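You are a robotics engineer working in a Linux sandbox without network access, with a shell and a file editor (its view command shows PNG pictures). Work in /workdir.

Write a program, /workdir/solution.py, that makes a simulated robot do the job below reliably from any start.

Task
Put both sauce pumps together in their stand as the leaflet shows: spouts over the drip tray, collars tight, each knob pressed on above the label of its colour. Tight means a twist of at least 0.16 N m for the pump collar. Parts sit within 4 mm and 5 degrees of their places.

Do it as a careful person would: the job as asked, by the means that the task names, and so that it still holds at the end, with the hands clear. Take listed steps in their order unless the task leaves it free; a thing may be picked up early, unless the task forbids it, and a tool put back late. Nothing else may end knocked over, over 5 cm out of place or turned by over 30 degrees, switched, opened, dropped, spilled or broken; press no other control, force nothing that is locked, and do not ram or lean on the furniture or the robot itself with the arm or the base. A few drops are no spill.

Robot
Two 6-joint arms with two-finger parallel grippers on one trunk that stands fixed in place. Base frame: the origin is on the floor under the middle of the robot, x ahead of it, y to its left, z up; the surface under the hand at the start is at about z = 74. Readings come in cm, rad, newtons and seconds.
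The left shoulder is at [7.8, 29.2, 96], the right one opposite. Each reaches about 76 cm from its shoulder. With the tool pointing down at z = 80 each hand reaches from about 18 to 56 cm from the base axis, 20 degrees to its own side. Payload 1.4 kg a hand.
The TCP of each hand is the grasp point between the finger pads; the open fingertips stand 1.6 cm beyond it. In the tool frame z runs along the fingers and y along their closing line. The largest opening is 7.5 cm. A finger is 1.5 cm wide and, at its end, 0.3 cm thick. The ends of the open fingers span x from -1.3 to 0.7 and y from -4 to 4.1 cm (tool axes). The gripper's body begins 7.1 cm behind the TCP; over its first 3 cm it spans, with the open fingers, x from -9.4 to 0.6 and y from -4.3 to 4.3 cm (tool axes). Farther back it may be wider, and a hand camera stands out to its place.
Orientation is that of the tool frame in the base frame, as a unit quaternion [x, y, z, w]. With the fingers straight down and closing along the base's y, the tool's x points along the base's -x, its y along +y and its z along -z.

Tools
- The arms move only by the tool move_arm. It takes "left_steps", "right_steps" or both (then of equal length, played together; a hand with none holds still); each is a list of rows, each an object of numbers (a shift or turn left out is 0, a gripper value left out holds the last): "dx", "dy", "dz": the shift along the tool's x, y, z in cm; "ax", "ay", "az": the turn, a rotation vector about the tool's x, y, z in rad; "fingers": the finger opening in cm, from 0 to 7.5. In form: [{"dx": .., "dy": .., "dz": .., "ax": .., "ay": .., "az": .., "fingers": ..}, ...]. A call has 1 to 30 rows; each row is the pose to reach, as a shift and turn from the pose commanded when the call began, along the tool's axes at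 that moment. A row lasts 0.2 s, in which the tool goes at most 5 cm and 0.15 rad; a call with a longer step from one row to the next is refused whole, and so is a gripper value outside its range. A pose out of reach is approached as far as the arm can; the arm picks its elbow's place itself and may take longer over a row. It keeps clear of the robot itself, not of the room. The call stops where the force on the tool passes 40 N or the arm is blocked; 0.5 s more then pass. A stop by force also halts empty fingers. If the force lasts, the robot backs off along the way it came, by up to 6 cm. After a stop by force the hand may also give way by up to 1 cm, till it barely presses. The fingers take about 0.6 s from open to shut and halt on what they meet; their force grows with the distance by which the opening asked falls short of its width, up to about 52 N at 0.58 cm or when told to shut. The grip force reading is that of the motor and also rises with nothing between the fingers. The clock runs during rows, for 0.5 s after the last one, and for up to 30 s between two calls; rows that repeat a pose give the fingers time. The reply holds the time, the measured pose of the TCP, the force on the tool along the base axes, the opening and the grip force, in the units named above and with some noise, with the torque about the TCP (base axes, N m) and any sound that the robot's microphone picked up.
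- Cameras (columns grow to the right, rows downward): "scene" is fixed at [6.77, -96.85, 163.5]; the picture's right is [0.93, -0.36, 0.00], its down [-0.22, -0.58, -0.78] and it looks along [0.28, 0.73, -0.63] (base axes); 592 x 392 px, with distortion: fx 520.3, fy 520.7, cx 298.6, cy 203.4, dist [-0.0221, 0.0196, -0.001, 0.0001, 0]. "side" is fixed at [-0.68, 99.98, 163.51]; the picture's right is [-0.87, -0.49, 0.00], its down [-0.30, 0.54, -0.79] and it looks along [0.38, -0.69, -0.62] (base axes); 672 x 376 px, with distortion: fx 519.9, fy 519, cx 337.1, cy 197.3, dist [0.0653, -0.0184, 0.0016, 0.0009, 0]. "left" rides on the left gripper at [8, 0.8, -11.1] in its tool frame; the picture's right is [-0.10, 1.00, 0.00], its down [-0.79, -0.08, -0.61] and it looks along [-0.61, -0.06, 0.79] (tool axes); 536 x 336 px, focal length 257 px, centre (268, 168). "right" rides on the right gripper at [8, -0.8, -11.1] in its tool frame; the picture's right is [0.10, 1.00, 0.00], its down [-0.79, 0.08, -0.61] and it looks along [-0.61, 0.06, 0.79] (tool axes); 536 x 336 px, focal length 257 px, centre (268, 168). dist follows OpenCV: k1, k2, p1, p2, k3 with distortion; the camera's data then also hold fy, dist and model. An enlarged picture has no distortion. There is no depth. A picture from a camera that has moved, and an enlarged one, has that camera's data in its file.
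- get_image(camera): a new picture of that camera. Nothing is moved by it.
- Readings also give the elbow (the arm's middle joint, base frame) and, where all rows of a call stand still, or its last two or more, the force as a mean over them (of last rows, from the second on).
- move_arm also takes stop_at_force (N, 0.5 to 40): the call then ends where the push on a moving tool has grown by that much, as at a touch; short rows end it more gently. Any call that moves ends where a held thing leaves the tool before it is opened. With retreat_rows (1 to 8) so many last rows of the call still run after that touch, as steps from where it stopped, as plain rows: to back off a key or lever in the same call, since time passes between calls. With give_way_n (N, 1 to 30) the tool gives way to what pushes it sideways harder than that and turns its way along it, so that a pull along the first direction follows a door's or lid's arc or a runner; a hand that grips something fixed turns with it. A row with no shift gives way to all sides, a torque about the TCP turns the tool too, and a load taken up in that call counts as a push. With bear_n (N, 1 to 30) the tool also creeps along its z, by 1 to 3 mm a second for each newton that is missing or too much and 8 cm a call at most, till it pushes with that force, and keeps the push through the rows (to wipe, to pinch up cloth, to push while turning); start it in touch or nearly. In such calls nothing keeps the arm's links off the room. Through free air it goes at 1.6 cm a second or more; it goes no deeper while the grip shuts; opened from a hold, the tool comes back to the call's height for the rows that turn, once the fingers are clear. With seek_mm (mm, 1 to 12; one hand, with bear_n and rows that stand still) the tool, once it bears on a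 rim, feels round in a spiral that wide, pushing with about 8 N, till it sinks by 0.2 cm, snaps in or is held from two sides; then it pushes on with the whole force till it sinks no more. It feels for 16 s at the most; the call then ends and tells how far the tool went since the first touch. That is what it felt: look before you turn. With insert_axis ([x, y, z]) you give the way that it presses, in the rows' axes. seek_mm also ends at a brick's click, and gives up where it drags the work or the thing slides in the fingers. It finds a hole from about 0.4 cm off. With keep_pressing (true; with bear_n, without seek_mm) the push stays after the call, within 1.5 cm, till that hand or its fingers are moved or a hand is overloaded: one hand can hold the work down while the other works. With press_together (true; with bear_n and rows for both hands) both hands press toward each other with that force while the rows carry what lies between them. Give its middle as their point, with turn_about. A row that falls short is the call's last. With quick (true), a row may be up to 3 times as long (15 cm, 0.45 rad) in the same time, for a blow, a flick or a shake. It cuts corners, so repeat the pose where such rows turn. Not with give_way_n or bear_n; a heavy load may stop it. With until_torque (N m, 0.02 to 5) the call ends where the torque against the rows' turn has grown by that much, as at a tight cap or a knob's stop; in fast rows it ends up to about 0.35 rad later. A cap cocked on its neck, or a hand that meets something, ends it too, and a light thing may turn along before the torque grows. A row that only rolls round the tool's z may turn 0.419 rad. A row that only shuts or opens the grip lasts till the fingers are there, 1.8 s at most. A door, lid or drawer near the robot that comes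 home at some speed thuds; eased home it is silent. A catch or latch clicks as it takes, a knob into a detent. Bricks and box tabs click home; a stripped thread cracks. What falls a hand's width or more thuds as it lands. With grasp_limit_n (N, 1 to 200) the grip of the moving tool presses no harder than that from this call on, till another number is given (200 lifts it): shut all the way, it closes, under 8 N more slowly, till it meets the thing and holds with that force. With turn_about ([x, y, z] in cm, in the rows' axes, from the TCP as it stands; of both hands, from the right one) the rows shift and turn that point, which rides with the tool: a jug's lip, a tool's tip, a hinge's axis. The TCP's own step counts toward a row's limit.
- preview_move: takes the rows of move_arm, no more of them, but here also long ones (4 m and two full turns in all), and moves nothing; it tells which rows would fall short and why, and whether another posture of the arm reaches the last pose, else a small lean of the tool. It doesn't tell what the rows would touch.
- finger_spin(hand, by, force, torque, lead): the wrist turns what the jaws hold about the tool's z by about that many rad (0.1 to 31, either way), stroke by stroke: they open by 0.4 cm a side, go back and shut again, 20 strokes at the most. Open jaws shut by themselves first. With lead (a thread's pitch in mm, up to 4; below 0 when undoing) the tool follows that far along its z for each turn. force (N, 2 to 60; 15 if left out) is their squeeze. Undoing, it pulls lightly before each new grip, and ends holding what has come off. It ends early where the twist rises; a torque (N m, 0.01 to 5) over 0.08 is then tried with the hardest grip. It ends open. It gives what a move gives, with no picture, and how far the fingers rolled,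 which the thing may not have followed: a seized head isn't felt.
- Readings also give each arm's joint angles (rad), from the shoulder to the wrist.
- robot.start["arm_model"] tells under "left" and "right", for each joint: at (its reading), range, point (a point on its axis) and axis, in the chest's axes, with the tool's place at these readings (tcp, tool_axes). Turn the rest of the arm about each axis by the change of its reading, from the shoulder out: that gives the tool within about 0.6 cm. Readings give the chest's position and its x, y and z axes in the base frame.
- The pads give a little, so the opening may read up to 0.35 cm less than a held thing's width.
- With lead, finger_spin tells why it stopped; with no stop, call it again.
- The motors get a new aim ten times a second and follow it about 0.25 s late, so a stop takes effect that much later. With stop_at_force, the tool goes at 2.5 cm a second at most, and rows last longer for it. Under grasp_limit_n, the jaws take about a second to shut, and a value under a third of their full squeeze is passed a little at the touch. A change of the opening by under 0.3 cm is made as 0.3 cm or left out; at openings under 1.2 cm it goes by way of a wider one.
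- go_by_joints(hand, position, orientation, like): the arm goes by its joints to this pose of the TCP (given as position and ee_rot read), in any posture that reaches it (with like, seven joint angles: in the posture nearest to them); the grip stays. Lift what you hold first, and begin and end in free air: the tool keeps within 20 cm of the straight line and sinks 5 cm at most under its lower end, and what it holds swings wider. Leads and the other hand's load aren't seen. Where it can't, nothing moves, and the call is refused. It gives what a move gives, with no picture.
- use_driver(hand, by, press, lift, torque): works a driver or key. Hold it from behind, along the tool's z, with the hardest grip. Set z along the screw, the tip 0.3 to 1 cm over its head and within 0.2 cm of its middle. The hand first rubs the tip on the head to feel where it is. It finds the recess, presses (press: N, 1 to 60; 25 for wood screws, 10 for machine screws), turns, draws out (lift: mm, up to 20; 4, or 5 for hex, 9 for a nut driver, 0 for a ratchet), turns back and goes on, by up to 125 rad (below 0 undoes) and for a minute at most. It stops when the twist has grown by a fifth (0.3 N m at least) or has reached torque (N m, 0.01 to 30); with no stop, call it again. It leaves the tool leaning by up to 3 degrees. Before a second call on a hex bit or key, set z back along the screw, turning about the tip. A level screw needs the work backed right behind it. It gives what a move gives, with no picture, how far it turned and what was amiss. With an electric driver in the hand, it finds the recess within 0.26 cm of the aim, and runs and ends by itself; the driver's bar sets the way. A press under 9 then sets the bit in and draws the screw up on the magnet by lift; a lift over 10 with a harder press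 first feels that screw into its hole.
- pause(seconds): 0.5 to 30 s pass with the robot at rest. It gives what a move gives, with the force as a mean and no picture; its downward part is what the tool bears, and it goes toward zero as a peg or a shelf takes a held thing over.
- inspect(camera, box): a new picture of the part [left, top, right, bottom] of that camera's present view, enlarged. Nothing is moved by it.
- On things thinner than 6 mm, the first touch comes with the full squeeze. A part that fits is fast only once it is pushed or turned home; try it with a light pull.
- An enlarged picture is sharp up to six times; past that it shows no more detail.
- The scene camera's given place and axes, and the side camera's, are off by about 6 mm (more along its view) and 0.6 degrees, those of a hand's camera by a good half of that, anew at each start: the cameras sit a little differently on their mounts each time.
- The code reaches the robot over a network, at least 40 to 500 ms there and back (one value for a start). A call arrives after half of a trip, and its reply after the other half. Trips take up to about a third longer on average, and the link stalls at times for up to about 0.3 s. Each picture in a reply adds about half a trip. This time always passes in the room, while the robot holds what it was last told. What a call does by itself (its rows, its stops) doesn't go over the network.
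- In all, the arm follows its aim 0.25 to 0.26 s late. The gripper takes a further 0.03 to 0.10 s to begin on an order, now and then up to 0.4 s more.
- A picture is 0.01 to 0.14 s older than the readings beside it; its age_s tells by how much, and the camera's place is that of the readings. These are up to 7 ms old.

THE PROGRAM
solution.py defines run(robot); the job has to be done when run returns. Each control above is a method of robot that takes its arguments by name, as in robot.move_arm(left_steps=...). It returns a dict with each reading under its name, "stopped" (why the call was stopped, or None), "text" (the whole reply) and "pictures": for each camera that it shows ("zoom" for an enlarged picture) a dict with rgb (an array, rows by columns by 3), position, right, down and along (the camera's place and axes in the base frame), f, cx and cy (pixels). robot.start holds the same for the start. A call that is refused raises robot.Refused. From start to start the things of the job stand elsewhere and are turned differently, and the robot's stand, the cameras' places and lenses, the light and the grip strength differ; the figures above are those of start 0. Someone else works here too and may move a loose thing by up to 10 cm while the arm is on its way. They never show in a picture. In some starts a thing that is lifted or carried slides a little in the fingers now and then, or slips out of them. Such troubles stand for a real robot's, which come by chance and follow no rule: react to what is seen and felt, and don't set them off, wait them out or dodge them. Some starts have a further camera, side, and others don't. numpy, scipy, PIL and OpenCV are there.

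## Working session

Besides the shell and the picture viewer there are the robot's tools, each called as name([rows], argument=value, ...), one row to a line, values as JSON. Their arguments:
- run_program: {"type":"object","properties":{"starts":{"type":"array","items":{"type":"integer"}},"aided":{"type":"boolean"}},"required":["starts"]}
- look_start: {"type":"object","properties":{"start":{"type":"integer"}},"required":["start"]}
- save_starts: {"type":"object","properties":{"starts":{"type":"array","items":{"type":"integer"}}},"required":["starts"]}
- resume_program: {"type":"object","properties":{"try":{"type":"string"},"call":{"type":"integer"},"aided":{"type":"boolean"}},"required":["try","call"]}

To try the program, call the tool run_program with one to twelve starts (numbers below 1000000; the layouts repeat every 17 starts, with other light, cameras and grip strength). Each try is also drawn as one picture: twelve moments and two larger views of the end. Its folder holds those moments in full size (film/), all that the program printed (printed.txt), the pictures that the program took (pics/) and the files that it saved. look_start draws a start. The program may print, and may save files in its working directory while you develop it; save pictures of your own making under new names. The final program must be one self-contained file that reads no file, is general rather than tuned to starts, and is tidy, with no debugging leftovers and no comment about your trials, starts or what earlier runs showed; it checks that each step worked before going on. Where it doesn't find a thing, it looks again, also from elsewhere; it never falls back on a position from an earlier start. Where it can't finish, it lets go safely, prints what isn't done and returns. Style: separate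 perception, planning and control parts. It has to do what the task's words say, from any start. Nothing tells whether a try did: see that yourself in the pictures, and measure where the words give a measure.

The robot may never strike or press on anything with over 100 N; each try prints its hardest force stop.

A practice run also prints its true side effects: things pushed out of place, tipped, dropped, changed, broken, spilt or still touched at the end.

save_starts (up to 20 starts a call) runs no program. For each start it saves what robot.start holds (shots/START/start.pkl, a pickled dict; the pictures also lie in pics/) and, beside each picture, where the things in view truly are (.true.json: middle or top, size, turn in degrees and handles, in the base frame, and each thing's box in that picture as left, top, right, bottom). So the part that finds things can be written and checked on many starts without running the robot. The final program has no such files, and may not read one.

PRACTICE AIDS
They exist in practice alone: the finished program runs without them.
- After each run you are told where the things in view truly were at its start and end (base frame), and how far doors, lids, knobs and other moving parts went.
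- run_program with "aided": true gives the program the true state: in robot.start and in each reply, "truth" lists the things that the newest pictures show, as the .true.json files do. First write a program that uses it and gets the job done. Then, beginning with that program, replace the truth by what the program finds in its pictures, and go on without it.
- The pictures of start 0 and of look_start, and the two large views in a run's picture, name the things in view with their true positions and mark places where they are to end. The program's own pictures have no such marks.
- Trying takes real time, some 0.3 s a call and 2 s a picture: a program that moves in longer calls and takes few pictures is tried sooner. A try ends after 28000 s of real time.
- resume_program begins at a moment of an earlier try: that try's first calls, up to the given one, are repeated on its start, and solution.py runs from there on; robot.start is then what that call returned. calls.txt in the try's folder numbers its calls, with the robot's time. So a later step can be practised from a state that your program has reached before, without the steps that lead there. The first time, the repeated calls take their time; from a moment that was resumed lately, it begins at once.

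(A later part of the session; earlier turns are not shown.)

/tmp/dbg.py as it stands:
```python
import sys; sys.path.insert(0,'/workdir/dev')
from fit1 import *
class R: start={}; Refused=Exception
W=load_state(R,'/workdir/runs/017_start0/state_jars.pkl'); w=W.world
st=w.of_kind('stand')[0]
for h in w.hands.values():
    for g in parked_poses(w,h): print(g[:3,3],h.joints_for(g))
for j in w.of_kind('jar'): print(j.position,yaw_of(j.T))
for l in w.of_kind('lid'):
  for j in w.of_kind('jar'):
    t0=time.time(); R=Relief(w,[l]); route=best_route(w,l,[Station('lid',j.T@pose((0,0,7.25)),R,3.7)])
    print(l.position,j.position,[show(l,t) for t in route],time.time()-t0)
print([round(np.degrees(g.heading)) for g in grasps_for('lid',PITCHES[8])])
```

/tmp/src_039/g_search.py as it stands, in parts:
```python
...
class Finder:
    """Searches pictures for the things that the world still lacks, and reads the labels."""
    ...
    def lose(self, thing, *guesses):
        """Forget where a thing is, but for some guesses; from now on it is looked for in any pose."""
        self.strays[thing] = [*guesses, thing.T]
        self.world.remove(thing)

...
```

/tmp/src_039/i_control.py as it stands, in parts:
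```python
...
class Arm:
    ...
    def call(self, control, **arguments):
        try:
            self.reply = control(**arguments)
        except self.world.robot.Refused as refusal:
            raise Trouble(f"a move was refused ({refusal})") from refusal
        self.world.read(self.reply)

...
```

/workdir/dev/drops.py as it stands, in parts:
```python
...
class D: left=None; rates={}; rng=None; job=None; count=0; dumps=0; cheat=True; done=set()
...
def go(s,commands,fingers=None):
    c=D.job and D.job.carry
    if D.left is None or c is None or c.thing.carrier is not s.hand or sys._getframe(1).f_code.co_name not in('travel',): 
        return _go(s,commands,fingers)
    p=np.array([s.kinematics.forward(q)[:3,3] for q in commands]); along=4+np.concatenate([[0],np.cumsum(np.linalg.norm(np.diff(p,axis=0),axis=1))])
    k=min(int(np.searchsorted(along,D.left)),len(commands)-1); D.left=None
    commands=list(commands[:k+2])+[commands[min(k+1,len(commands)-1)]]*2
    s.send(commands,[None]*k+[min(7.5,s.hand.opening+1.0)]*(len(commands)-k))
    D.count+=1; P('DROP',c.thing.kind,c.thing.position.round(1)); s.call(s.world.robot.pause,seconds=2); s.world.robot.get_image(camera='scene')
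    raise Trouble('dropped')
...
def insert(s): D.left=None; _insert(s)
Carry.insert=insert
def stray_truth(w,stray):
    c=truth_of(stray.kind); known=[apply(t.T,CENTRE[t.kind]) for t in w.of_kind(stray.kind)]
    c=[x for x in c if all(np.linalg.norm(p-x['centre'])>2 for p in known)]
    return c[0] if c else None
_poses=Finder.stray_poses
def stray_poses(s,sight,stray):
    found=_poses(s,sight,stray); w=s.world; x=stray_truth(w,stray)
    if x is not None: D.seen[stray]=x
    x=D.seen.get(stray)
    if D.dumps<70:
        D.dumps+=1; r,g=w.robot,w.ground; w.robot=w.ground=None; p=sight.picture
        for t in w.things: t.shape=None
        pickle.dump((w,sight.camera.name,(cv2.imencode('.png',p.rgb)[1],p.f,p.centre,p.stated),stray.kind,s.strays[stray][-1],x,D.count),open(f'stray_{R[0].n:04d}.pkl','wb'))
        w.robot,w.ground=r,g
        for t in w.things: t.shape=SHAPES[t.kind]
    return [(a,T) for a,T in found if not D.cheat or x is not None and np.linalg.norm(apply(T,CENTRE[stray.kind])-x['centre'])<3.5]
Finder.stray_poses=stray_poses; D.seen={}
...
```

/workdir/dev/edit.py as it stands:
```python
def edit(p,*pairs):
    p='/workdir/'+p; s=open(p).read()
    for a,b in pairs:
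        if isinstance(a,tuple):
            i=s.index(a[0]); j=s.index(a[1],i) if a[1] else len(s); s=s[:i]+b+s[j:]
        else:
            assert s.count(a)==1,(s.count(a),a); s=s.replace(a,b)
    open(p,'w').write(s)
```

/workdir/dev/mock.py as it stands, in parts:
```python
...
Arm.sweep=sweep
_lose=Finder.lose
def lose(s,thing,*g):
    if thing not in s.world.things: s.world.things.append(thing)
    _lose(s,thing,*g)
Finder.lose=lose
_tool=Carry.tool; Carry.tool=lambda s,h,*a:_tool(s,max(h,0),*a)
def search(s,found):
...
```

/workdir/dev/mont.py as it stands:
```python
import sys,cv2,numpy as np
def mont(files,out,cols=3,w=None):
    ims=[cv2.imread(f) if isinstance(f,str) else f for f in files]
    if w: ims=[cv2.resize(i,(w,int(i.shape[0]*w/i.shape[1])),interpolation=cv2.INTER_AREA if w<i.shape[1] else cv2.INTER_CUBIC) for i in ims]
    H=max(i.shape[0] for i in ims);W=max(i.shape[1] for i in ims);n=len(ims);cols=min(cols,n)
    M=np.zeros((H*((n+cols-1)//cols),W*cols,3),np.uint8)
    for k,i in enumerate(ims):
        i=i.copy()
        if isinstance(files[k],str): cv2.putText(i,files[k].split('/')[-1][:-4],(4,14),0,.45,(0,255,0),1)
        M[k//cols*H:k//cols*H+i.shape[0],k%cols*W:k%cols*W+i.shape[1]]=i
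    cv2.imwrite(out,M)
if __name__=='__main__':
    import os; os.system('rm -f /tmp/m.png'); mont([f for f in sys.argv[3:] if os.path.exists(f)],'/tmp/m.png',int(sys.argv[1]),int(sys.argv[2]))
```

```bash
cd /workdir; grep -vE "^\[[0-9]+\]      v[0-9]+" runs/041_start112/log.txt | cut -c1-150 | sed -n '/MOVE tray/,$p' | head -24; ls runs/041_start112/pics | sed -n '/^05[3-9]/p;/^06[0-9]/p' | grep png | xargs; python3 dev/mont.py 2 600 $(ls runs/041_start112/pics/0[56]*zoom*.png | tail -4)
```

```text
[38] MOVE tray [42.  6. 74.] 5 tilt 0 cost 2.7 left p 34 h 5 0 to [53.  7. 74.] 0 t34
[42]      truth tray [-0.05 -0.02  0.01] tilt 0 0
[50]    closed 0.3 [1.5, 1.2, 0.4]
[52] DROP tray [50.9  7.  78.2]
[54] TROUBLE dropped
[57] SAVED dropped
[62]    no    tray [48.8  7.7 73.5] tilt 14 1.00 0.53 0.00
[143] LOST tray ([41.4, 5.2, 74.9], 0)
[143] Traceback (most recent call last):
  File "/workdir/dev/drops.py", line 63, in chaos
    job.do(); print('DONE',R[0].n,round(time.time()-T0),'drops',D.count)
    ~~~~~~^^
  File "/workdir/src/k_job.py", line 35, in do
    self.steps()
    ~~~~~~~~~~^^
  File "/workdir/src/k_job.py", line 46, in steps
    self.persist(self.fit, kind, side)
    ~~~~~~~~~~~~^^^^^^^^^^^^^^^^^^^^^^
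  File "/workdir/src/k_job.py", line 61, in persist
    if step(*arguments):
       ~~~~^^^^^^^^^^^^
  File "/workdir/src/k_job.py", line 154, in fit
    thing = self.choose(kind, side, sockets[0].seat())
  File "/workdir/src/k_job.py", line 104, in choose
058_zoom.png 067_scene.png
```

View /tmp/m.png

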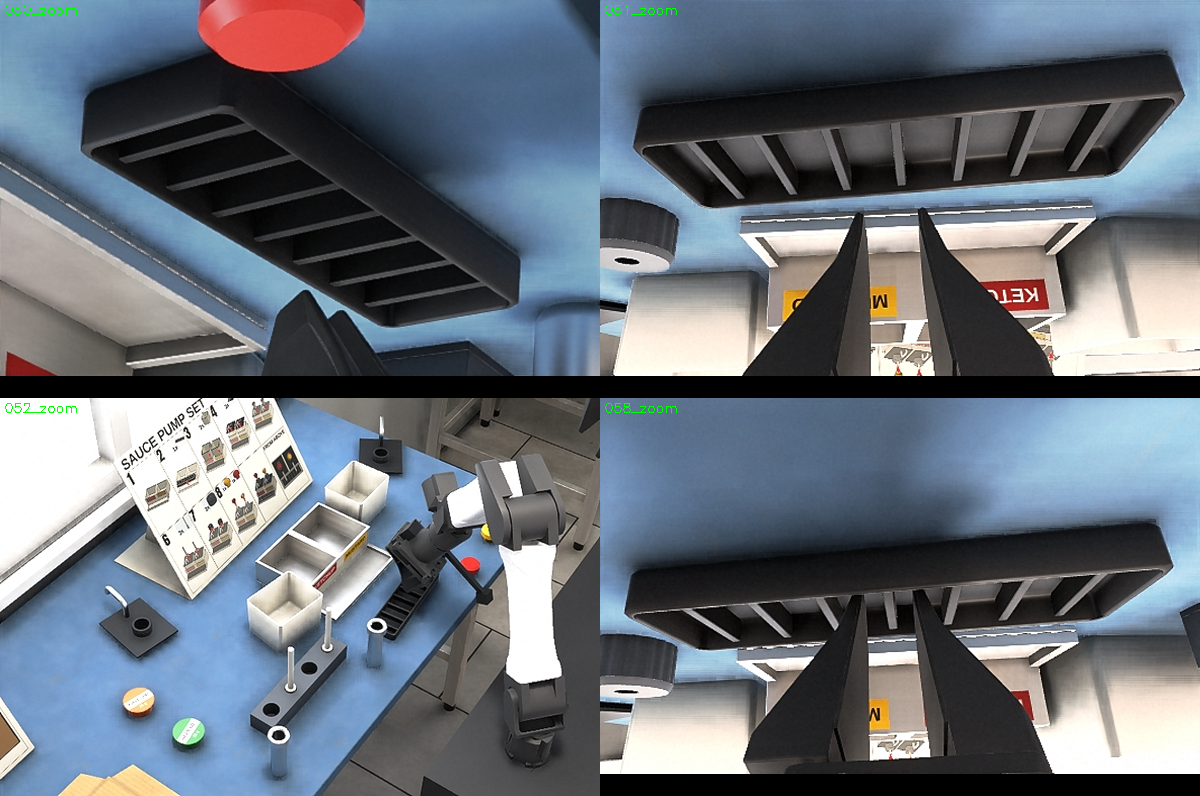

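```bash
cd /workdir; python3 - <<'E'
import sys; sys.path.insert(0,'dev')
from edit import edit
edit('dev/drops.py',("s.call(s.world.robot.pause,seconds=2); s.world.robot.get_image(camera='scene')","s.call(s.world.robot.pause,seconds=2); R[0].truth=[]; s.world.robot.get_image(camera='scene')"),
("    return c[0] if c else None","    return c[-1] if c else None"),
("not D.cheat or x is not None and","not D.cheat or stray not in D.fell or x is not None and"),
("def stray_truth","_lose=Finder.lose\ndef lose(s,t,*a):\n    _lose(s,t,*a)\n    if D.count>len(D.fell): D.fell.append(t)\nFinder.lose=lose; D.fell=[]\ndef stray_truth"))
E
```

```text
(no output)
```

run_program(starts=[109,110,111,112,113,114,116,117,118,119,120,121], aided=true)

```text
start 109: the program ran to its end; ended at 618 s after 328 calls; force stops 0; side effects: none; picture: runs/042_start109/film.png
truly, at the start (base frame, cm): sauce jar middle [61.5, 20.7, 78.0], turned 69.0 degrees; pump lid middle [70.9, 36.5, 76.8], turned 87.0 degrees; pump barrel middle [52.1, 37.3, 79.0], turned -26.0 degrees; pump plunger middle [45.5, 31.2, 81.1], turned -90.0 degrees; sauce jar middle [59.6, -17.1, 78.0], turned 164.0 degrees; pump lid middle [59.8, -32.4, 76.8], turned -105.0 degrees; pump barrel middle [52.7, 30.7, 79.0], turned 172.0 degrees; pump plunger middle [45.5, 20.2, 81.1], turned -90.0 degrees; drip tray middle [39.7, 3.5, 74.9], turned -82.0 degrees; pump collar middle [49.0, -19.9, 75.4], turned -129.0 degrees; red pump knob middle [38.6, -36.3, 75.5], turned -161.0 degrees; pump collar middle [37.9, -17.8, 75.4], turned 7.0 degrees; yellow pump knob middle [45.4, -28.6, 75.5], turned -73.0 degrees
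truly, at the end (base frame, cm): sauce jar middle [61.6, 6.7, 78.4], turned 89.0 degrees; pump lid middle [59.8, 6.5, 84.5], turned -91.0 degrees; pump barrel middle [52.1, 37.3, 79.0], turned -26.0 degrees; pump plunger middle [45.5, 31.2, 81.1], turned -90.0 degrees; sauce jar middle [61.4, -3.6, 78.4], turned 90.0 degrees; pump lid middle [59.5, -3.5, 84.5], turned -90.0 degrees; pump barrel middle [69.6, 13.4, 75.5], turned -98.0 degrees; pump plunger middle [45.5, 20.2, 81.1], turned -90.0 degrees; drip tray middle [52.6, 1.5, 75.3], turned -90.0 degrees; pump collar middle [49.0, -19.9, 75.4], turned -129.0 degrees; red pump knob middle [38.6, -36.3, 75.5], turned -161.0 degrees; pump collar middle [37.9, -17.8, 75.4], turned 7.0 degrees; yellow pump knob middle [45.4, -28.6, 75.5], turned -73.0 degrees; herb dip pot middle [54.5, 47.5, 75.1], turned -80.0 degrees; pizza box lid flap middle [51.5, 58.9, 74.1], turned to 0.0 degrees (shut 90.0, open 0.0)
truly, parts that move: pizza box lid flap turns from 90 (shut) to 0 (open) degrees: 0 at the start, 0 to 0 on the way, 0 at the end; pizza box right lid wing turns from 90 (shut) to 0 (open) degrees: 0 at the start, 0 to 0 on the way, 0 at the end
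260 TROUBLE dropped
Stopped: no way was found to bring a barrel to its place. Not done: the barrels, the plungers, the collars, the knobs.
drops 1

start 110: the program ran to its end; ended at 1059 s after 499 calls; force stops 0; side effects: pump plunger1 on the floor; picture: runs/042_start110/film.png
truly, at the start (base frame, cm): sauce jar middle [55.2, 19.0, 78.0], turned 162.0 degrees; pump lid middle [55.9, 33.8, 76.8], turned -85.0 degrees; pump barrel middle [40.6, 48.2, 79.0], turned 7.0 degrees; pump plunger middle [40.5, 31.2, 81.1], turned -90.0 degrees; sauce jar middle [60.1, -16.7, 78.0], turned 40.0 degrees; pump lid middle [55.3, -31.3, 76.8], turned -87.0 degrees; pump barrel middle [31.1, 21.8, 79.0], turned 127.0 degrees; pump plunger middle [40.5, 20.2, 81.1], turned -90.0 degrees; drip tray middle [35.0, -12.3, 74.9], turned -91.0 degrees; pump collar middle [47.1, -14.0, 75.4], turned 54.0 degrees; red pump knob middle [40.5, -35.2, 75.5], turned 90.0 degrees; pump collar middle [33.4, -36.2, 75.4], turned 9.0 degrees; yellow pump knob middle [43.1, -21.9, 75.5], turned 91.0 degrees; herb dip pot middle [49.5, 47.5, 75.1], turned -80.0 degrees; chilli dip pot middle [60.5, 47.5, 75.1], turned -105.0 degrees
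truly, at the end (base frame, cm): sauce jar middle [56.5, 6.8, 78.4], turned 90.0 degrees; pump lid middle [54.6, 6.5, 84.5], turned -90.0 degrees; pump barrel middle [57.7, 6.5, 80.6], turned -43.0 degrees; pump plunger middle [40.5, 31.2, 81.1], turned -90.0 degrees; sauce jar middle [56.6, -3.8, 78.4], turned 90.0 degrees; pump lid middle [54.7, -3.7, 84.5], turned -90.0 degrees; pump barrel middle [57.8, -3.7, 80.6], turned 91.0 degrees; pump plunger middle [24.6, 27.0, 0.8], turned 126.0 degrees; drip tray middle [47.5, 1.5, 75.3], turned -90.0 degrees; pump collar middle [47.1, -14.0, 75.4], turned 54.0 degrees; red pump knob middle [40.5, -35.2, 75.5], turned 90.0 degrees; pump collar middle [33.4, -36.2, 75.4], turned 9.0 degrees; yellow pump knob middle [43.1, -21.9, 75.5], turned 91.0 degrees; herb dip pot middle [49.5, 47.5, 75.1], turned -80.0 degrees; pizza box lid flap middle [46.5, 58.9, 74.1], turned to 0.0 degrees (shut 90.0, open 0.0); chilli dip pot middle [60.5, 47.5, 75.1], turned -105.0 degrees
truly, parts that move: pizza box lid flap turns from 90 (shut) to 0 (open) degrees: 0 at the start, 0 to 0 on the way, 0 at the end; pizza box right lid wing turns from 90 (shut) to 0 (open) degrees: 0 at the start, 0 to 0 on the way, 0 at the end
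372 TROUBLE dropped
403 TROUBLE dropped
Stopped: a plunger has got lost. Not done: the plungers, the collars, the knobs.
drops 2

start 111: the program ran to its end; ended at 541 s after 361 calls; force stops 0; side effects: none; picture: runs/042_start111/film.png
truly, at the start (base frame, cm): sauce jar middle [51.8, 19.5, 78.0], turned 86.0 degrees; pump lid middle [54.4, 35.3, 76.8], turned -72.0 degrees; pump barrel middle [32.0, 47.0, 79.0], turned 94.0 degrees; pump plunger middle [40.5, 31.2, 81.1], turned -90.0 degrees; sauce jar middle [58.4, -16.5, 78.0], turned -93.0 degrees; pump lid middle [62.8, -29.8, 76.8], turned -90.0 degrees; pump barrel middle [75.3, 34.2, 79.0], turned 15.0 degrees; pump plunger middle [40.5, 20.2, 81.1], turned -90.0 degrees; drip tray middle [35.8, 3.4, 74.9], turned 86.0 degrees; pump collar middle [44.6, -17.0, 75.4], turned 81.0 degrees; red pump knob middle [39.9, -24.0, 75.5], turned -111.0 degrees; pump collar middle [47.2, -29.1, 75.4], turned -55.0 degrees; yellow pump knob middle [33.8, -11.6, 75.5], turned 170.0 degrees; pizza box right lid wing middle [35.9, 69.7, 74.1], turned to 0.0 degrees (shut 90.0, open 0.0); pizza box lid flap middle [46.5, 58.9, 74.1], turned to 0.0 degrees (shut 90.0, open 0.0); herb dip pot middle [49.5, 47.5, 75.1], turned -80.0 degrees
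truly, at the end (base frame, cm): sauce jar middle [56.5, 6.6, 78.4], turned 90.0 degrees; pump lid middle [54.3, 22.7, 75.5], turned 132.0 degrees; pump barrel middle [32.0, 47.0, 79.0], turned 94.0 degrees; pump plunger middle [40.5, 31.2, 81.1], turned -90.0 degrees; sauce jar middle [56.6, -3.7, 78.4], turned -91.0 degrees; pump lid middle [57.9, -35.2, 76.8], turned -80.0 degrees; pump barrel middle [75.3, 34.2, 79.0], turned 15.0 degrees; pump plunger middle [40.5, 20.2, 81.1], turned -90.0 degrees; drip tray middle [47.7, 1.4, 75.3], turned 90.0 degrees; pump collar middle [44.6, -17.0, 75.4], turned 81.0 degrees; red pump knob middle [39.9, -24.0, 75.5], turned -111.0 degrees; pump collar middle [47.2, -29.1, 75.4], turned -55.0 degrees; yellow pump knob middle [33.8, -11.6, 75.5], turned 170.0 degrees; herb dip pot middle [49.5, 47.5, 75.1], turned -80.0 degrees; pizza box lid flap middle [46.5, 58.9, 74.1], turned to 0.0 degrees (shut 90.0, open 0.0); chilli dip pot middle [60.5, 47.5, 75.1], turned -105.0 degrees
truly, parts that move: pizza box right lid wing turns from 90 (shut) to 0 (open) degrees: 0 at the start, 0 to 0 on the way, 0 at the end; pizza box lid flap turns from 90 (shut) to 0 (open) degrees: 0 at the start, 0 to 0 on the way, 0 at the end
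133 TROUBLE the lid is not where it was
204 TROUBLE dropped
Stopped: a lid has got lost. Not done: the lids, the barrels, the plungers, the collars, the knobs.
drops 1

start 112: the program ran to its end; ended at 441 s after 244 calls; force stops 0; side effects: none; picture: runs/042_start112/film.png
truly, at the start (base frame, cm): sauce jar middle [56.2, 23.2, 78.0], turned 171.0 degrees; pump lid middle [79.3, 39.1, 76.8], turned 80.0 degrees; pump barrel middle [38.5, 20.8, 79.0], turned 112.0 degrees; pump plunger middle [45.5, 36.2, 81.1], turned -90.0 degrees; sauce jar middle [63.3, -11.3, 78.0], turned -179.0 degrees; pump lid middle [69.4, -30.6, 76.8], turned 32.0 degrees; pump barrel middle [38.7, 48.9, 79.0], turned 119.0 degrees; pump plunger middle [45.5, 25.2, 81.1], turned -90.0 degrees; drip tray middle [41.4, 5.2, 74.9], turned -86.0 degrees; pump collar middle [48.6, -9.8, 75.4], turned 59.0 degrees; red pump knob middle [35.7, -9.1, 75.5], turned 157.0 degrees; pump collar middle [46.6, -18.8, 75.4], turned 103.0 degrees; yellow pump knob middle [36.9, -20.0, 75.5], turned -6.0 degrees; herb dip pot middle [54.5, 52.5, 75.1], turned -80.0 degrees
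truly, at the end (base frame, cm): sauce jar middle [62.0, 12.7, 83.0], turned 97.0 degrees; pump lid middle [79.3, 39.1, 76.8], turned 80.0 degrees; pump barrel middle [38.5, 20.8, 79.0], turned 112.0 degrees; pump plunger middle [45.5, 36.2, 81.1], turned -90.0 degrees; sauce jar middle [63.3, -11.3, 78.0], turned -179.0 degrees; pump lid middle [69.4, -30.6, 76.8], turned 32.0 degrees; pump barrel middle [38.7, 48.9, 79.0], turned 119.0 degrees; pump plunger middle [45.5, 25.2, 81.1], turned -90.0 degrees; drip tray middle [52.7, 6.6, 75.3], turned -90.0 degrees; pump collar middle [48.6, -9.8, 75.4], turned 59.0 degrees; red pump knob middle [35.7, -9.1, 75.5], turned 157.0 degrees; pump collar middle [46.6, -18.8, 75.4], turned 103.0 degrees; yellow pump knob middle [36.9, -20.0, 75.5], turned -6.0 degrees; herb dip pot middle [54.5, 52.5, 75.1], turned -80.0 degrees
truly, parts that move: pizza box lid flap turns from 90 (shut) to 0 (open) degrees: 0 at the start, 0 to 0 on the way, 0 at the end
51 TROUBLE dropped
108 TROUBLE dropped
155 TROUBLE dropped
Stopped: a jar has got lost. Not done: the jars, the lids, the barrels, the plungers, the collars, the knobs.
drops 3

start 113: the program ran to its end; ended at 1000 s after 632 calls; force stops 0; side effects: none; picture: runs/042_start113/film.png
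truly, at the start (base frame, cm): sauce jar middle [63.9, 9.0, 78.0], turned 80.0 degrees; pump lid middle [59.0, 20.7, 76.8], turned -90.0 degrees; pump barrel middle [51.9, 8.1, 79.0], turned -91.0 degrees; pump plunger middle [45.5, 21.2, 81.1], turned -90.0 degrees; sauce jar middle [63.4, -27.3, 78.0], turned 47.0 degrees; pump lid middle [57.0, -45.5, 76.8], turned 53.0 degrees; pump barrel middle [37.7, 21.8, 79.0], turned 63.0 degrees; pump plunger middle [45.5, 10.2, 81.1], turned -90.0 degrees; drip tray middle [36.7, -13.4, 74.9], turned 94.0 degrees; pump collar middle [33.1, -30.7, 75.4], turned 116.0 degrees; red pump knob middle [47.8, -30.3, 75.5], turned -119.0 degrees; pump collar middle [43.4, -40.7, 75.4], turned 128.0 degrees; yellow pump knob middle [45.6, -11.3, 75.5], turned 71.0 degrees; pizza box right lid wing middle [40.9, 59.7, 74.1], turned to 0.0 degrees (shut 90.0, open 0.0); pizza box lid flap middle [51.5, 48.9, 74.1], turned to 0.0 degrees (shut 90.0, open 0.0); pizza box right back ear middle [40.0, 71.6, 74.1], turned to 0.0 degrees (shut 90.0, open 0.0)
truly, at the end (base frame, cm): sauce jar middle [61.6, -3.2, 78.4], turned 90.0 degrees; pump lid middle [59.6, -3.2, 84.5], turned -90.0 degrees; pump barrel middle [62.7, -13.6, 80.6], turned 47.0 degrees; pump plunger middle [45.5, 21.2, 81.1], turned -90.0 degrees; sauce jar middle [61.4, -13.7, 78.4], turned 90.0 degrees; pump lid middle [59.6, -13.7, 84.5], turned -90.0 degrees; pump barrel middle [69.9, -20.3, 75.5], turned 4.0 degrees; pump plunger middle [45.5, 10.2, 81.1], turned -90.0 degrees; drip tray middle [52.5, -8.4, 75.3], turned 90.0 degrees; pump collar middle [33.1, -30.7, 75.4], turned 116.0 degrees; red pump knob middle [47.8, -30.3, 75.5], turned -119.0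 degrees; pump collar middle [43.4, -40.7, 75.4], turned 128.0 degrees; yellow pump knob middle [45.1, -20.7, 75.5], turned 55.0 degrees; herb dip pot middle [54.5, 37.5, 75.1], turned -80.0 degrees; pizza box lid flap middle [51.5, 48.9, 74.1], turned to 0.0 degrees (shut 90.0, open 0.0); pizza box right lid wing middle [40.9, 59.7, 74.1], turned to 0.0 degrees (shut 90.0, open 0.0)
truly, parts that move: pizza box right lid wing turns from 90 (shut) to 0 (open) degrees: 0 at the start, 0 to 0 on the way, 0 at the end; pizza box lid flap turns from 90 (shut) to 0 (open) degrees: 0 at the start, 0 to 0 on the way, 0 at the end; pizza box right back ear turns from 90 (shut) to 0 (open) degrees: 0 at the start, 0 to 0 on the way, 0 at the end
56 TROUBLE dropped
90 TROUBLE dropped
392 TROUBLE dropped
419 TROUBLE dropped
553 TROUBLE dropped
Stopped: no way was found to bring a barrel to its place. Not done: the barrels, the plungers, the collars, the knobs.
drops 5

start 114: the program ran to its end; ended at 769 s after 428 calls; force stops 0; side effects: none; picture: runs/042_start114/film.png
truly, at the start (base frame, cm): sauce jar middle [67.3, 12.8, 78.0], turned -106.0 degrees; pump lid middle [67.4, 29.0, 76.8], turned -71.0 degrees; pump barrel middle [54.0, 12.9, 79.0], turned -15.0 degrees; pump plunger middle [45.5, 26.2, 81.1], turned -90.0 degrees; sauce jar middle [68.6, -22.3, 78.0], turned 178.0 degrees; pump lid middle [61.9, -36.0, 76.8], turned -94.0 degrees; pump barrel middle [37.9, 23.0, 79.0], turned 103.0 degrees; pump plunger middle [45.5, 15.2, 81.1], turned -90.0 degrees; drip tray middle [41.1, -10.9, 74.9], turned 89.0 degrees; pump collar middle [56.3, -24.0, 75.4], turned -158.0 degrees; red pump knob middle [36.2, -34.8, 75.5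], turned 135.0 degrees; pump collar middle [46.0, -26.8, 75.4], turned 23.0 degrees; yellow pump knob middle [47.3, -35.8, 75.5], turned -103.0 degrees; pizza box right lid wing middle [40.9, 64.7, 74.1], turned to 0.0 degrees (shut 90.0, open 0.0); pizza box lid flap middle [51.5, 53.9, 74.1], turned to 0.0 degrees (shut 90.0, open 0.0); herb dip pot middle [54.5, 42.5, 75.1], turned -80.0 degrees
truly, at the end (base frame, cm): sauce jar middle [61.6, 1.7, 78.4], turned -91.0 degrees; pump lid middle [59.9, 1.6, 84.5], turned -90.0 degrees; pump barrel middle [62.6, -8.9, 80.6], turned -54.0 degrees; pump plunger middle [45.5, 26.2, 81.1], turned -90.0 degrees; sauce jar middle [61.5, -9.0, 78.4], turned -90.0 degrees; pump lid middle [59.6, -9.0, 84.5], turned -89.0 degrees; pump barrel middle [63.0, 1.6, 80.6], turned 62.0 degrees; pump plunger middle [75.8, -9.1, 74.8], turned 178.0 degrees; drip tray middle [52.6, -3.5, 75.3], turned 90.0 degrees; pump collar middle [56.3, -24.0, 75.4], turned -158.0 degrees; red pump knob middle [36.2, -34.8, 75.5], turned 135.0 degrees; pump collar middle [46.0, -26.8, 75.4], turned 23.0 degrees; yellow pump knob middle [47.3, -35.8, 75.5], turned -103.0 degrees; herb dip pot middle [54.5, 42.5, 75.1], turned -80.0 degrees; pizza box lid flap middle [51.5, 53.9, 74.1], turned to 0.0 degrees (shut 90.0, open 0.0); pizza box right lid wing middle [40.9, 64.7, 74.1], turned to 0.0 degrees (shut 90.0, open 0.0)
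truly, parts that move: pizza box right lid wing turns from 90 (shut) to 0 (open) degrees: 0 at the start, 0 to 0 on the way, 0 at the end; pizza box lid flap turns from 90 (shut) to 0 (open) degrees: 0 at the start, 0 to 0 on the way, 0 at the end
352 TROUBLE dropped
Stopped: no way was found to bring a plunger to its place. Not done: the plungers, the collars, the knobs.
drops 1

start 116: the program ran to its end; ended at 467 s after 263 calls; force stops 0; side effects: none; picture: runs/042_start116/film.png
truly, at the start (base frame, cm): sauce jar middle [60.9, 10.0, 78.0], turned -9.0 degrees; pump lid middle [64.7, 22.9, 76.8], turned -91.0 degrees; pump barrel middle [52.9, 24.7, 79.0], turned -43.0 degrees; pump plunger middle [45.5, 21.2, 81.1], turned -90.0 degrees; sauce jar middle [60.7, -25.7, 78.0], turned -87.0 degrees; pump lid middle [66.7, -42.7, 76.8], turned 3.0 degrees; pump barrel middle [51.2, 10.2, 79.0], turned 37.0 degrees; pump plunger middle [45.5, 10.2, 81.1], turned -90.0 degrees; drip tray middle [37.2, -5.6, 74.9], turned 71.0 degrees; pump collar middle [40.2, -20.4, 75.4], turned 24.0 degrees; red pump knob middle [47.8, -19.1, 75.5], turned 29.0 degrees; pump collar middle [46.0, -31.5, 75.4], turned -143.0 degrees; yellow pump knob middle [56.0, -41.7, 75.5], turned -106.0 degrees; pizza box right lid wing middle [40.9, 59.7, 74.1], turned to 0.0 degrees (shut 90.0, open 0.0); pizza box lid flap middle [51.5, 48.9, 74.1], turned to 0.0 degrees (shut 90.0, open 0.0); herb dip pot middle [54.5, 37.5, 75.1], turned -80.0 degrees
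truly, at the end (base frame, cm): sauce jar middle [49.8, 4.1, 79.9], turned -50.0 degrees; pump lid middle [64.7, 22.9, 76.8], turned -91.0 degrees; pump barrel middle [52.9, 24.7, 79.0], turned -43.0 degrees; pump plunger middle [45.5, 21.2, 81.1], turned -90.0 degrees; sauce jar middle [61.7, -13.9, 78.4], turned -90.0 degrees; pump lid middle [66.7, -42.7, 76.8], turned 3.0 degrees; pump barrel middle [53.6, 14.5, 75.5], turned -18.0 degrees; pump plunger middle [45.4, 10.3, 81.1], turned -89.0 degrees; drip tray middle [52.5, -8.6, 75.3], turned 90.0 degrees; pump collar middle [40.2, -20.4, 75.4], turned 24.0 degrees; red pump knob middle [37.8, -46.1, 75.5], turned -136.0 degrees; pump collar middle [46.0, -31.5, 75.4], turned -143.0 degrees; yellow pump knob middle [56.0, -41.7, 75.5], turned -106.0 degrees; herb dip pot middle [54.5, 37.5, 75.1], turned -80.0 degrees; pizza box lid flap middle [51.5, 48.9, 74.1], turned to 0.0 degrees (shut 90.0, open 0.0); pizza box right lid wing middle [40.9, 59.7, 74.1], turned to 0.0 degrees (shut 90.0, open 0.0)
truly, parts that move: pizza box right lid wing turns from 90 (shut) to 0 (open) degrees: 0 at the start, 0 to 0 on the way, 0 at the end; pizza box lid flap turns from 90 (shut) to 0 (open) degrees: 0 at the start, 0 to 0 on the way, 0 at the end
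55 TROUBLE dropped
170 TROUBLE dropped
Stopped: a jar has got lost. Not done: the jars, the lids, the barrels, the plungers, the collars, the knobs.
drops 2

start 117: the program ran to its end; ended at 792 s after 482 calls; force stops 0; side effects: none; picture: runs/042_start117/film.png
truly, at the start (base frame, cm): sauce jar middle [37.1, 22.9, 78.0], turned 90.0 degrees; pump lid middle [67.4, 34.5, 76.8], turned -168.0 degrees; pump barrel middle [57.6, 29.8, 79.0], turned -15.0 degrees; pump plunger middle [45.5, 36.2, 81.1], turned -90.0 degrees; sauce jar middle [65.5, -10.5, 78.0], turned -64.0 degrees; pump lid middle [68.3, -27.9, 76.8], turned 44.0 degrees; pump barrel middle [54.9, 22.7, 79.0], turned -7.0 degrees; pump plunger middle [45.5, 25.2, 81.1], turned -90.0 degrees; drip tray middle [40.3, -1.5, 74.9], turned -121.0 degrees; pump collar middle [47.3, -17.5, 75.4], turned 50.0 degrees; red pump knob middle [37.8, -25.1, 75.5], turned -157.0 degrees; pump collar middle [50.0, -28.9, 75.4], turned 101.0 degrees; yellow pump knob middle [38.2, -34.1, 75.5], turned 18.0 degrees; herb dip pot middle [54.5, 52.5, 75.1], turned -80.0 degrees; pizza box right lid wing middle [40.9, 74.7, 74.1], turned to 0.0 degrees (shut 90.0, open 0.0); pizza box lid flap middle [51.5, 63.9, 74.1], turned to 0.0 degrees (shut 90.0, open 0.0)
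truly, at the end (base frame, cm): sauce jar middle [61.5, 11.9, 78.4], turned 91.0 degrees; pump lid middle [59.6, 12.0, 84.5], turned -89.0 degrees; pump barrel middle [57.6, 29.8, 79.0], turned -15.0 degrees; pump plunger middle [45.5, 36.2, 81.1], turned -90.0 degrees; sauce jar middle [61.5, 1.4, 78.4], turned -90.0 degrees; pump lid middle [59.6, 1.4, 84.5], turned -91.0 degrees; pump barrel middle [67.5, -14.0, 75.5], turned -1.0 degrees; pump plunger middle [45.5, 25.2, 81.1], turned -90.0 degrees; drip tray middle [52.7, 6.4, 75.3], turned -90.0 degrees; pump collar middle [47.3, -17.5, 75.4], turned 50.0 degrees; red pump knob middle [37.8, -25.1, 75.5], turned -157.0 degrees; pump collar middle [50.0, -28.9, 75.4], turned 101.0 degrees; yellow pump knob middle [38.2, -34.1, 75.5], turned 18.0 degrees; herb dip pot middle [54.5, 52.5, 75.1], turned -80.0 degrees
truly, parts that move: pizza box right lid wing turns from 90 (shut) to 0 (open) degrees: 0 at the start, 0 to 0 on the way, 0 at the end; pizza box lid flap turns from 90 (shut) to 0 (open) degrees: 0 at the start, 0 to 0 on the way, 0 at the end
356 TROUBLE the arm was stopped on its way
402 TROUBLE dropped
Stopped: no way was found to bring a barrel to its place. Not done: the barrels, the plungers, the collars, the knobs.
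drops 1

start 118: the program ran to its end; ended at 1202 s after 654 calls; force stops 0; side effects: none; picture: runs/042_start118/film.png
truly, at the start (base frame, cm): sauce jar middle [52.1, 19.0, 78.0], turned 62.0 degrees; pump lid middle [60.7, 34.3, 76.8], turned -110.0 degrees; pump barrel middle [31.5, 34.0, 79.0], turned -109.0 degrees; pump plunger middle [40.5, 31.2, 81.1], turned -90.0 degrees; sauce jar middle [62.8, -13.8, 78.0], turned -85.0 degrees; pump lid middle [67.7, -29.5, 76.8], turned 31.0 degrees; pump barrel middle [30.6, 19.2, 79.0], turned 113.0 degrees; pump plunger middle [40.5, 20.2, 81.1], turned -90.0 degrees; drip tray middle [36.0, 5.5, 74.9], turned -68.0 degrees; pump collar middle [33.7, -18.2, 75.4], turned -45.0 degrees; red pump knob middle [52.6, -23.8, 75.5], turned -118.0 degrees; pump collar middle [42.4, -32.4, 75.4], turned -44.0 degrees; yellow pump knob middle [33.6, -31.6, 75.5], turned 16.0 degrees; herb dip pot middle [49.5, 47.5, 75.1], turned -80.0 degrees; chilli dip pot middle [60.5, 47.5, 75.1], turned -105.0 degrees
truly, at the end (base frame, cm): sauce jar middle [56.3, 6.6, 78.4], turned 90.0 degrees; pump lid middle [54.3, 6.4, 84.5], turned -90.0 degrees; pump barrel middle [57.3, 6.4, 80.6], turned 162.0 degrees; pump plunger middle [57.2, 6.3, 82.9], turned -112.0 degrees; sauce jar middle [56.6, -3.8, 78.4], turned -89.0 degrees; pump lid middle [55.0, -3.6, 84.5], turned -90.0 degrees; pump barrel middle [58.0, -3.6, 80.6], turned 73.0 degrees; pump plunger middle [58.0, -3.5, 82.9], turned -114.0 degrees; drip tray middle [47.5, 1.6, 75.3], turned -90.0 degrees; pump collar middle [57.3, 6.4, 88.4], turned -23.0 degrees; red pump knob middle [38.4, -20.5, 75.5], turned -13.0 degrees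; pump collar middle [42.4, -32.4, 75.4], turned -44.0 degrees; yellow pump knob middle [33.6, -31.6, 75.5], turned 16.0 degrees; herb dip pot middle [49.5, 47.5, 75.1], turned -80.0 degrees; pizza box lid flap middle [46.5, 58.9, 74.1], turned to 0.0 degrees (shut 90.0, open 0.0); chilli dip pot middle [60.5, 47.5, 75.1], turned -105.0 degrees
truly, parts that move: pizza box lid flap turns from 90 (shut) to 0 (open) degrees: 0 at the start, 0 to 0 on the way, 0 at the end
342 TROUBLE dropped
366 TROUBLE the arm was stopped on its way
398 TROUBLE dropped
427 TROUBLE dropped
556 TROUBLE dropped
Stopped: a collar has got lost. Not done: the collars, the knobs.
drops 4

start 119: the program ran to its end; ended at 607 s after 359 calls; force stops 0; side effects: none; picture: runs/042_start119/film.png
truly, at the start (base frame, cm): sauce jar middle [51.1, 17.2, 78.0], turned -96.0 degrees; pump lid middle [58.8, 34.0, 76.8], turned -5.0 degrees; pump barrel middle [38.3, 44.0, 79.0], turned -165.0 degrees; pump plunger middle [40.5, 31.2, 81.1], turned -90.0 degrees; sauce jar middle [50.1, -18.0, 78.0], turned -85.0 degrees; pump lid middle [69.8, -31.9, 76.8], turned 120.0 degrees; pump barrel middle [33.7, 26.4, 79.0], turned -94.0 degrees; pump plunger middle [40.5, 20.2, 81.1], turned -90.0 degrees; drip tray middle [35.2, 4.0, 74.9], turned -96.0 degrees; pump collar middle [39.3, -21.9, 75.4], turned 99.0 degrees; red pump knob middle [40.6, -28.7, 75.5], turned -77.0 degrees; pump collar middle [34.8, -14.4, 75.4], turned 107.0 degrees; yellow pump knob middle [32.8, -31.2, 75.5], turned -146.0 degrees; herb dip pot middle [49.5, 47.5, 75.1], turned -80.0 degrees; chilli dip pot middle [60.5, 47.5, 75.1], turned -105.0 degrees
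truly, at the end (base frame, cm): sauce jar middle [56.5, 6.7, 78.4], turned -90.0 degrees; pump lid middle [58.8, 34.0, 76.8], turned -5.0 degrees; pump barrel middle [38.3, 44.0, 79.0], turned -165.0 degrees; pump plunger middle [40.5, 31.2, 81.1], turned -90.0 degrees; sauce jar middle [56.7, -3.6, 78.4], turned -90.0 degrees; pump lid middle [55.3, -19.0, 75.5], turned 87.0 degrees; pump barrel middle [33.7, 26.4, 79.0], turned -94.0 degrees; pump plunger middle [40.5, 20.2, 81.1], turned -90.0 degrees; drip tray middle [47.6, 1.6, 75.3], turned -90.0 degrees; pump collar middle [39.3, -21.9, 75.4], turned 99.0 degrees; red pump knob middle [40.6, -28.7, 75.5], turned -77.0 degrees; pump collar middle [34.8, -14.4, 75.4], turned 107.0 degrees; yellow pump knob middle [32.8, -31.2, 75.5], turned -146.0 degrees; herb dip pot middle [49.5, 47.5, 75.1], turned -80.0 degrees; pizza box lid flap middle [46.5, 58.9, 74.1], turned to 0.0 degrees (shut 90.0, open 0.0); chilli dip pot middle [60.5, 47.5, 75.1], turned -105.0 degrees
truly, parts that move: pizza box lid flap turns from 90 (shut) to 0 (open) degrees: 0 at the start, 0 to 0 on the way, 0 at the end
175 TROUBLE dropped
202 TROUBLE dropped
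231 TROUBLE dropped
Stopped: a lid has got lost. Not done: the lids, the barrels, the plungers, the collars, the knobs.
drops 3

start 120: the program crashed; ended at 127 s after 106 calls; force stops 0; side effects: none; picture: runs/042_start120/film.png
truly, at the start (base frame, cm): sauce jar middle [56.3, 25.2, 78.0], turned -85.0 degrees; pump lid middle [62.9, 39.1, 76.8], turned -109.0 degrees; pump barrel middle [47.3, 39.7, 79.0], turned 33.0 degrees; pump plunger middle [40.5, 36.2, 81.1], turned -90.0 degrees; sauce jar middle [60.5, -11.0, 78.0], turned 83.0 degrees; pump lid middle [56.7, -29.0, 76.8], turned 41.0 degrees; pump barrel middle [46.7, 2.1, 79.4], turned -30.0 degrees; pump plunger middle [40.5, 25.2, 81.1], turned -90.0 degrees; drip tray middle [37.7, 2.4, 74.9], turned -89.0 degrees; pump collar middle [30.5, 13.0, 75.4], turned 169.0 degrees; red pump knob middle [48.8, -16.0, 75.5], turned 156.0 degrees; pump collar middle [35.7, -21.5, 75.4], turned -90.0 degrees; yellow pump knob middle [42.3, -11.4, 75.5], turned -21.0 degrees; herb dip pot middle [49.5, 52.5, 75.1], turned -80.0 degrees; pizza box right lid wing middle [35.9, 74.7, 74.1], turned to 0.0 degrees (shut 90.0, open 0.0); pizza box lid flap middle [46.5, 63.9, 74.1], turned to 0.0 degrees (shut 90.0, open 0.0)
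truly, at the end (base frame, cm): sauce jar middle [56.3, 25.2, 78.0], turned -85.0 degrees; pump lid middle [62.9, 39.1, 76.8], turned -109.0 degrees; pump barrel middle [47.3, 39.7, 79.0], turned 33.0 degrees; pump plunger middle [40.5, 36.2, 81.1], turned -90.0 degrees; sauce jar middle [60.5, -11.0, 78.0], turned 83.0 degrees; pump lid middle [56.7, -29.0, 76.8], turned 41.0 degrees; pump barrel middle [40.2, -10.0, 75.5], turned -96.0 degrees; pump plunger middle [40.5, 25.2, 81.1], turned -90.0 degrees; drip tray middle [42.6, 6.0, 75.7], turned -90.0 degrees; pump collar middle [30.5, 13.0, 75.4], turned 169.0 degrees; red pump knob middle [48.8, -16.0, 75.5], turned 156.0 degrees; pump collar middle [35.7, -21.5, 75.4], turned -90.0 degrees; yellow pump knob middle [39.8, -13.3, 75.5], turned -29.0 degrees; sauce pump leaflet middle [81.6, 3.4, 87.3], turned -94.0 degrees
truly, parts that move: pizza box right lid wing turns from 90 (shut) to 0 (open) degrees: 0 at the start, 0 to 0 on the way, 0 at the end; pizza box lid flap turns from 90 (shut) to 0 (open) degrees: 0 at the start, 0 to 0 on the way, 0 at the end
 chaos
    job.do(); print('DONE',R[0].n,round(time.time()-T0),'drops',D.count)
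    ~~~~~~^^
  File "/workdir/src/k_job.py", line 35, in do
    self.steps()
    ~~~~~~~~~~^^
  File "/workdir/src/k_job.py", line 46, in steps
    self.persist(self.fit, kind, side)
    ~~~~~~~~~~~~^^^^^^^^^^^^^^^^^^^^^^
  File "/workdir/src/k_job.py", line 61, in persist
    if step(*arguments):
       ~~~~^^^^^^^^^^^^
  File "/workdir/src/k_job.py", line 160, in fit
    action()
    ~~~~~~^^
  File "/workdir/src/k_job.py", line 117, in move
    self.carry.run()
    ~~~~~~~~~~~~~~^^
  File "/workdir/src/j_skills.py", line 190, in run
    self.take()
    ~~~~~~~~~^^
  File "/workdir/src/j_skills.py", line 205, in take
    self.worker.hover(hand, thing, self.grasp.tool, self.rise(tool()), hold.opening)
    ~~~~~~~~~~~~~~~~~^^^^^^^^^^^^^^^^^^^^^^^^^^^^^^^^^^^^^^^^^^^^^^^^^^^^^^^^^^^^^^^
  File "/workdir/src/j_skills.py", line 142, in hover
    self.take_stock([other for other in self.world.of_kind("rack", *SUPPORTS) if other.carrier is None and other is not thing])
    ~~~~~~~~~~~~~~~^^^^^^^^^^^^^^^^^^^^^^^^^^^^^^^^^^^^^^^^^^^^^^^^^^^^^^^^^^^^^^^^^^^^^^^^^^^^^^^^^^^^^^^^^^^^^^^^^^^^^^^^^^^^
  File "/workdir/src/j_skills.py", line 132, in take_stock
    support = self.world.fit(views, things + self.world.of_kind("stand"))
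  File "/workdir/src/f_world.py", line 210, in fit
    return self.align(views, things, widest).support
           ~~~~~~~~~~^^^^^^^^^^^^^^^^^^^^^^^
  File "/workdir/src/f_world.py", line 198, in align
    alignment = Alignment(self.belief, views, things, self.blockers()).run(widest)
  File "/workdir/src/e_belief.py", line 224, in run
    moved = self.search(widest) if self.outlines else 0
            ~~~~~~~~~~~^^^^^^^^
  File "/workdir/src/e_belief.py", line 168, in search
    _, sizes, modes = np.linalg.svd(motion / math.sqrt(len(motion) / 2), full_matrices=False)
                      ~~~~~~~~~~~~~^^^^^^^^^^^^^^^^^^^^^^^^^^^^^^^^^^^^^^^^^^^^^^^^^^^^^^^^^^
    u, s, vh = gufunc(a, signature=signature)
               ~~~~~~^^^^^^^^^^^^^^^^^^^^^^^^
    raise LinAlgError("SVD did not converge")
numpy.linalg.LinAlgError: SVD did not converge

start 121: the program ran to its end; ended at 1813 s after 931 calls; force stops 0; side effects: none; picture: runs/042_start121/film.png
truly, at the start (base frame, cm): sauce jar middle [47.0, 26.0, 78.0], turned -82.0 degrees; pump lid middle [49.3, 38.3, 76.8], turned -86.0 degrees; pump barrel middle [27.8, 24.7, 79.0], turned 152.0 degrees; pump plunger middle [35.5, 36.2, 81.1], turned -90.0 degrees; sauce jar middle [54.6, -14.5, 78.0], turned 92.0 degrees; pump lid middle [54.4, -26.3, 76.8], turned -86.0 degrees; pump barrel middle [59.2, 14.9, 79.0], turned -55.0 degrees; pump plunger middle [35.5, 25.2, 81.1], turned -90.0 degrees; drip tray middle [29.2, 7.3, 74.9], turned 91.0 degrees; pump collar middle [41.9, -8.5, 75.4], turned 173.0 degrees; red pump knob middle [31.5, -22.2, 75.5], turned 101.0 degrees; pump collar middle [26.9, -12.8, 75.4], turned 34.0 degrees; yellow pump knob middle [39.7, -24.1, 75.5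], turned -123.0 degrees; herb dip pot middle [44.5, 52.5, 75.1], turned -80.0 degrees; chilli dip pot middle [55.5, 52.5, 75.1], turned -105.0 degrees
truly, at the end (base frame, cm): sauce jar middle [51.7, 11.7, 78.4], turned -90.0 degrees; pump lid middle [50.0, 11.6, 84.5], turned -90.0 degrees; pump barrel middle [53.0, 1.2, 80.6], turned -154.0 degrees; pump plunger middle [53.2, 11.7, 82.9], turned -121.0 degrees; sauce jar middle [51.6, 1.3, 78.4], turned 90.0 degrees; pump lid middle [49.9, 1.3, 84.5], turned -90.0 degrees; pump barrel middle [53.2, 11.7, 80.6], turned 168.0 degrees; pump plunger middle [53.1, 1.2, 82.9], turned 18.0 degrees; drip tray middle [42.4, 6.6, 75.3], turned 90.0 degrees; pump collar middle [42.9, 2.8, 78.1], turned -140.0 degrees; red pump knob middle [31.5, -22.2, 75.5], turned 101.0 degrees; pump collar middle [26.9, -12.8, 75.4], turned 34.0 degrees; yellow pump knob middle [39.7, -24.1, 75.5], turned -123.0 degrees; herb dip pot middle [44.5, 52.5, 75.1], turned -80.0 degrees; pizza box lid flap middle [41.5, 63.9, 74.1], turned to 0.0 degrees (shut 90.0, open 0.0); chilli dip pot middle [55.5, 52.5, 75.1], turned -105.0 degrees
truly, parts that move: pizza box lid flap turns from 90 (shut) to 0 (open) degrees: 0 at the start, 0 to 0 on the way, 0 at the end
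124 TROUBLE the tray does not go in
155 TROUBLE the arm was stopped on its way
208 TROUBLE dropped
333 TROUBLE the lid has moved
390 TROUBLE dropped
537 TROUBLE dropped
565 TROUBLE dropped
593 TROUBLE dropped
619 TROUBLE dropped
767 TROUBLE dropped
Stopped: a collar has got lost. Not done: the collars, the knobs.
drops 7
```

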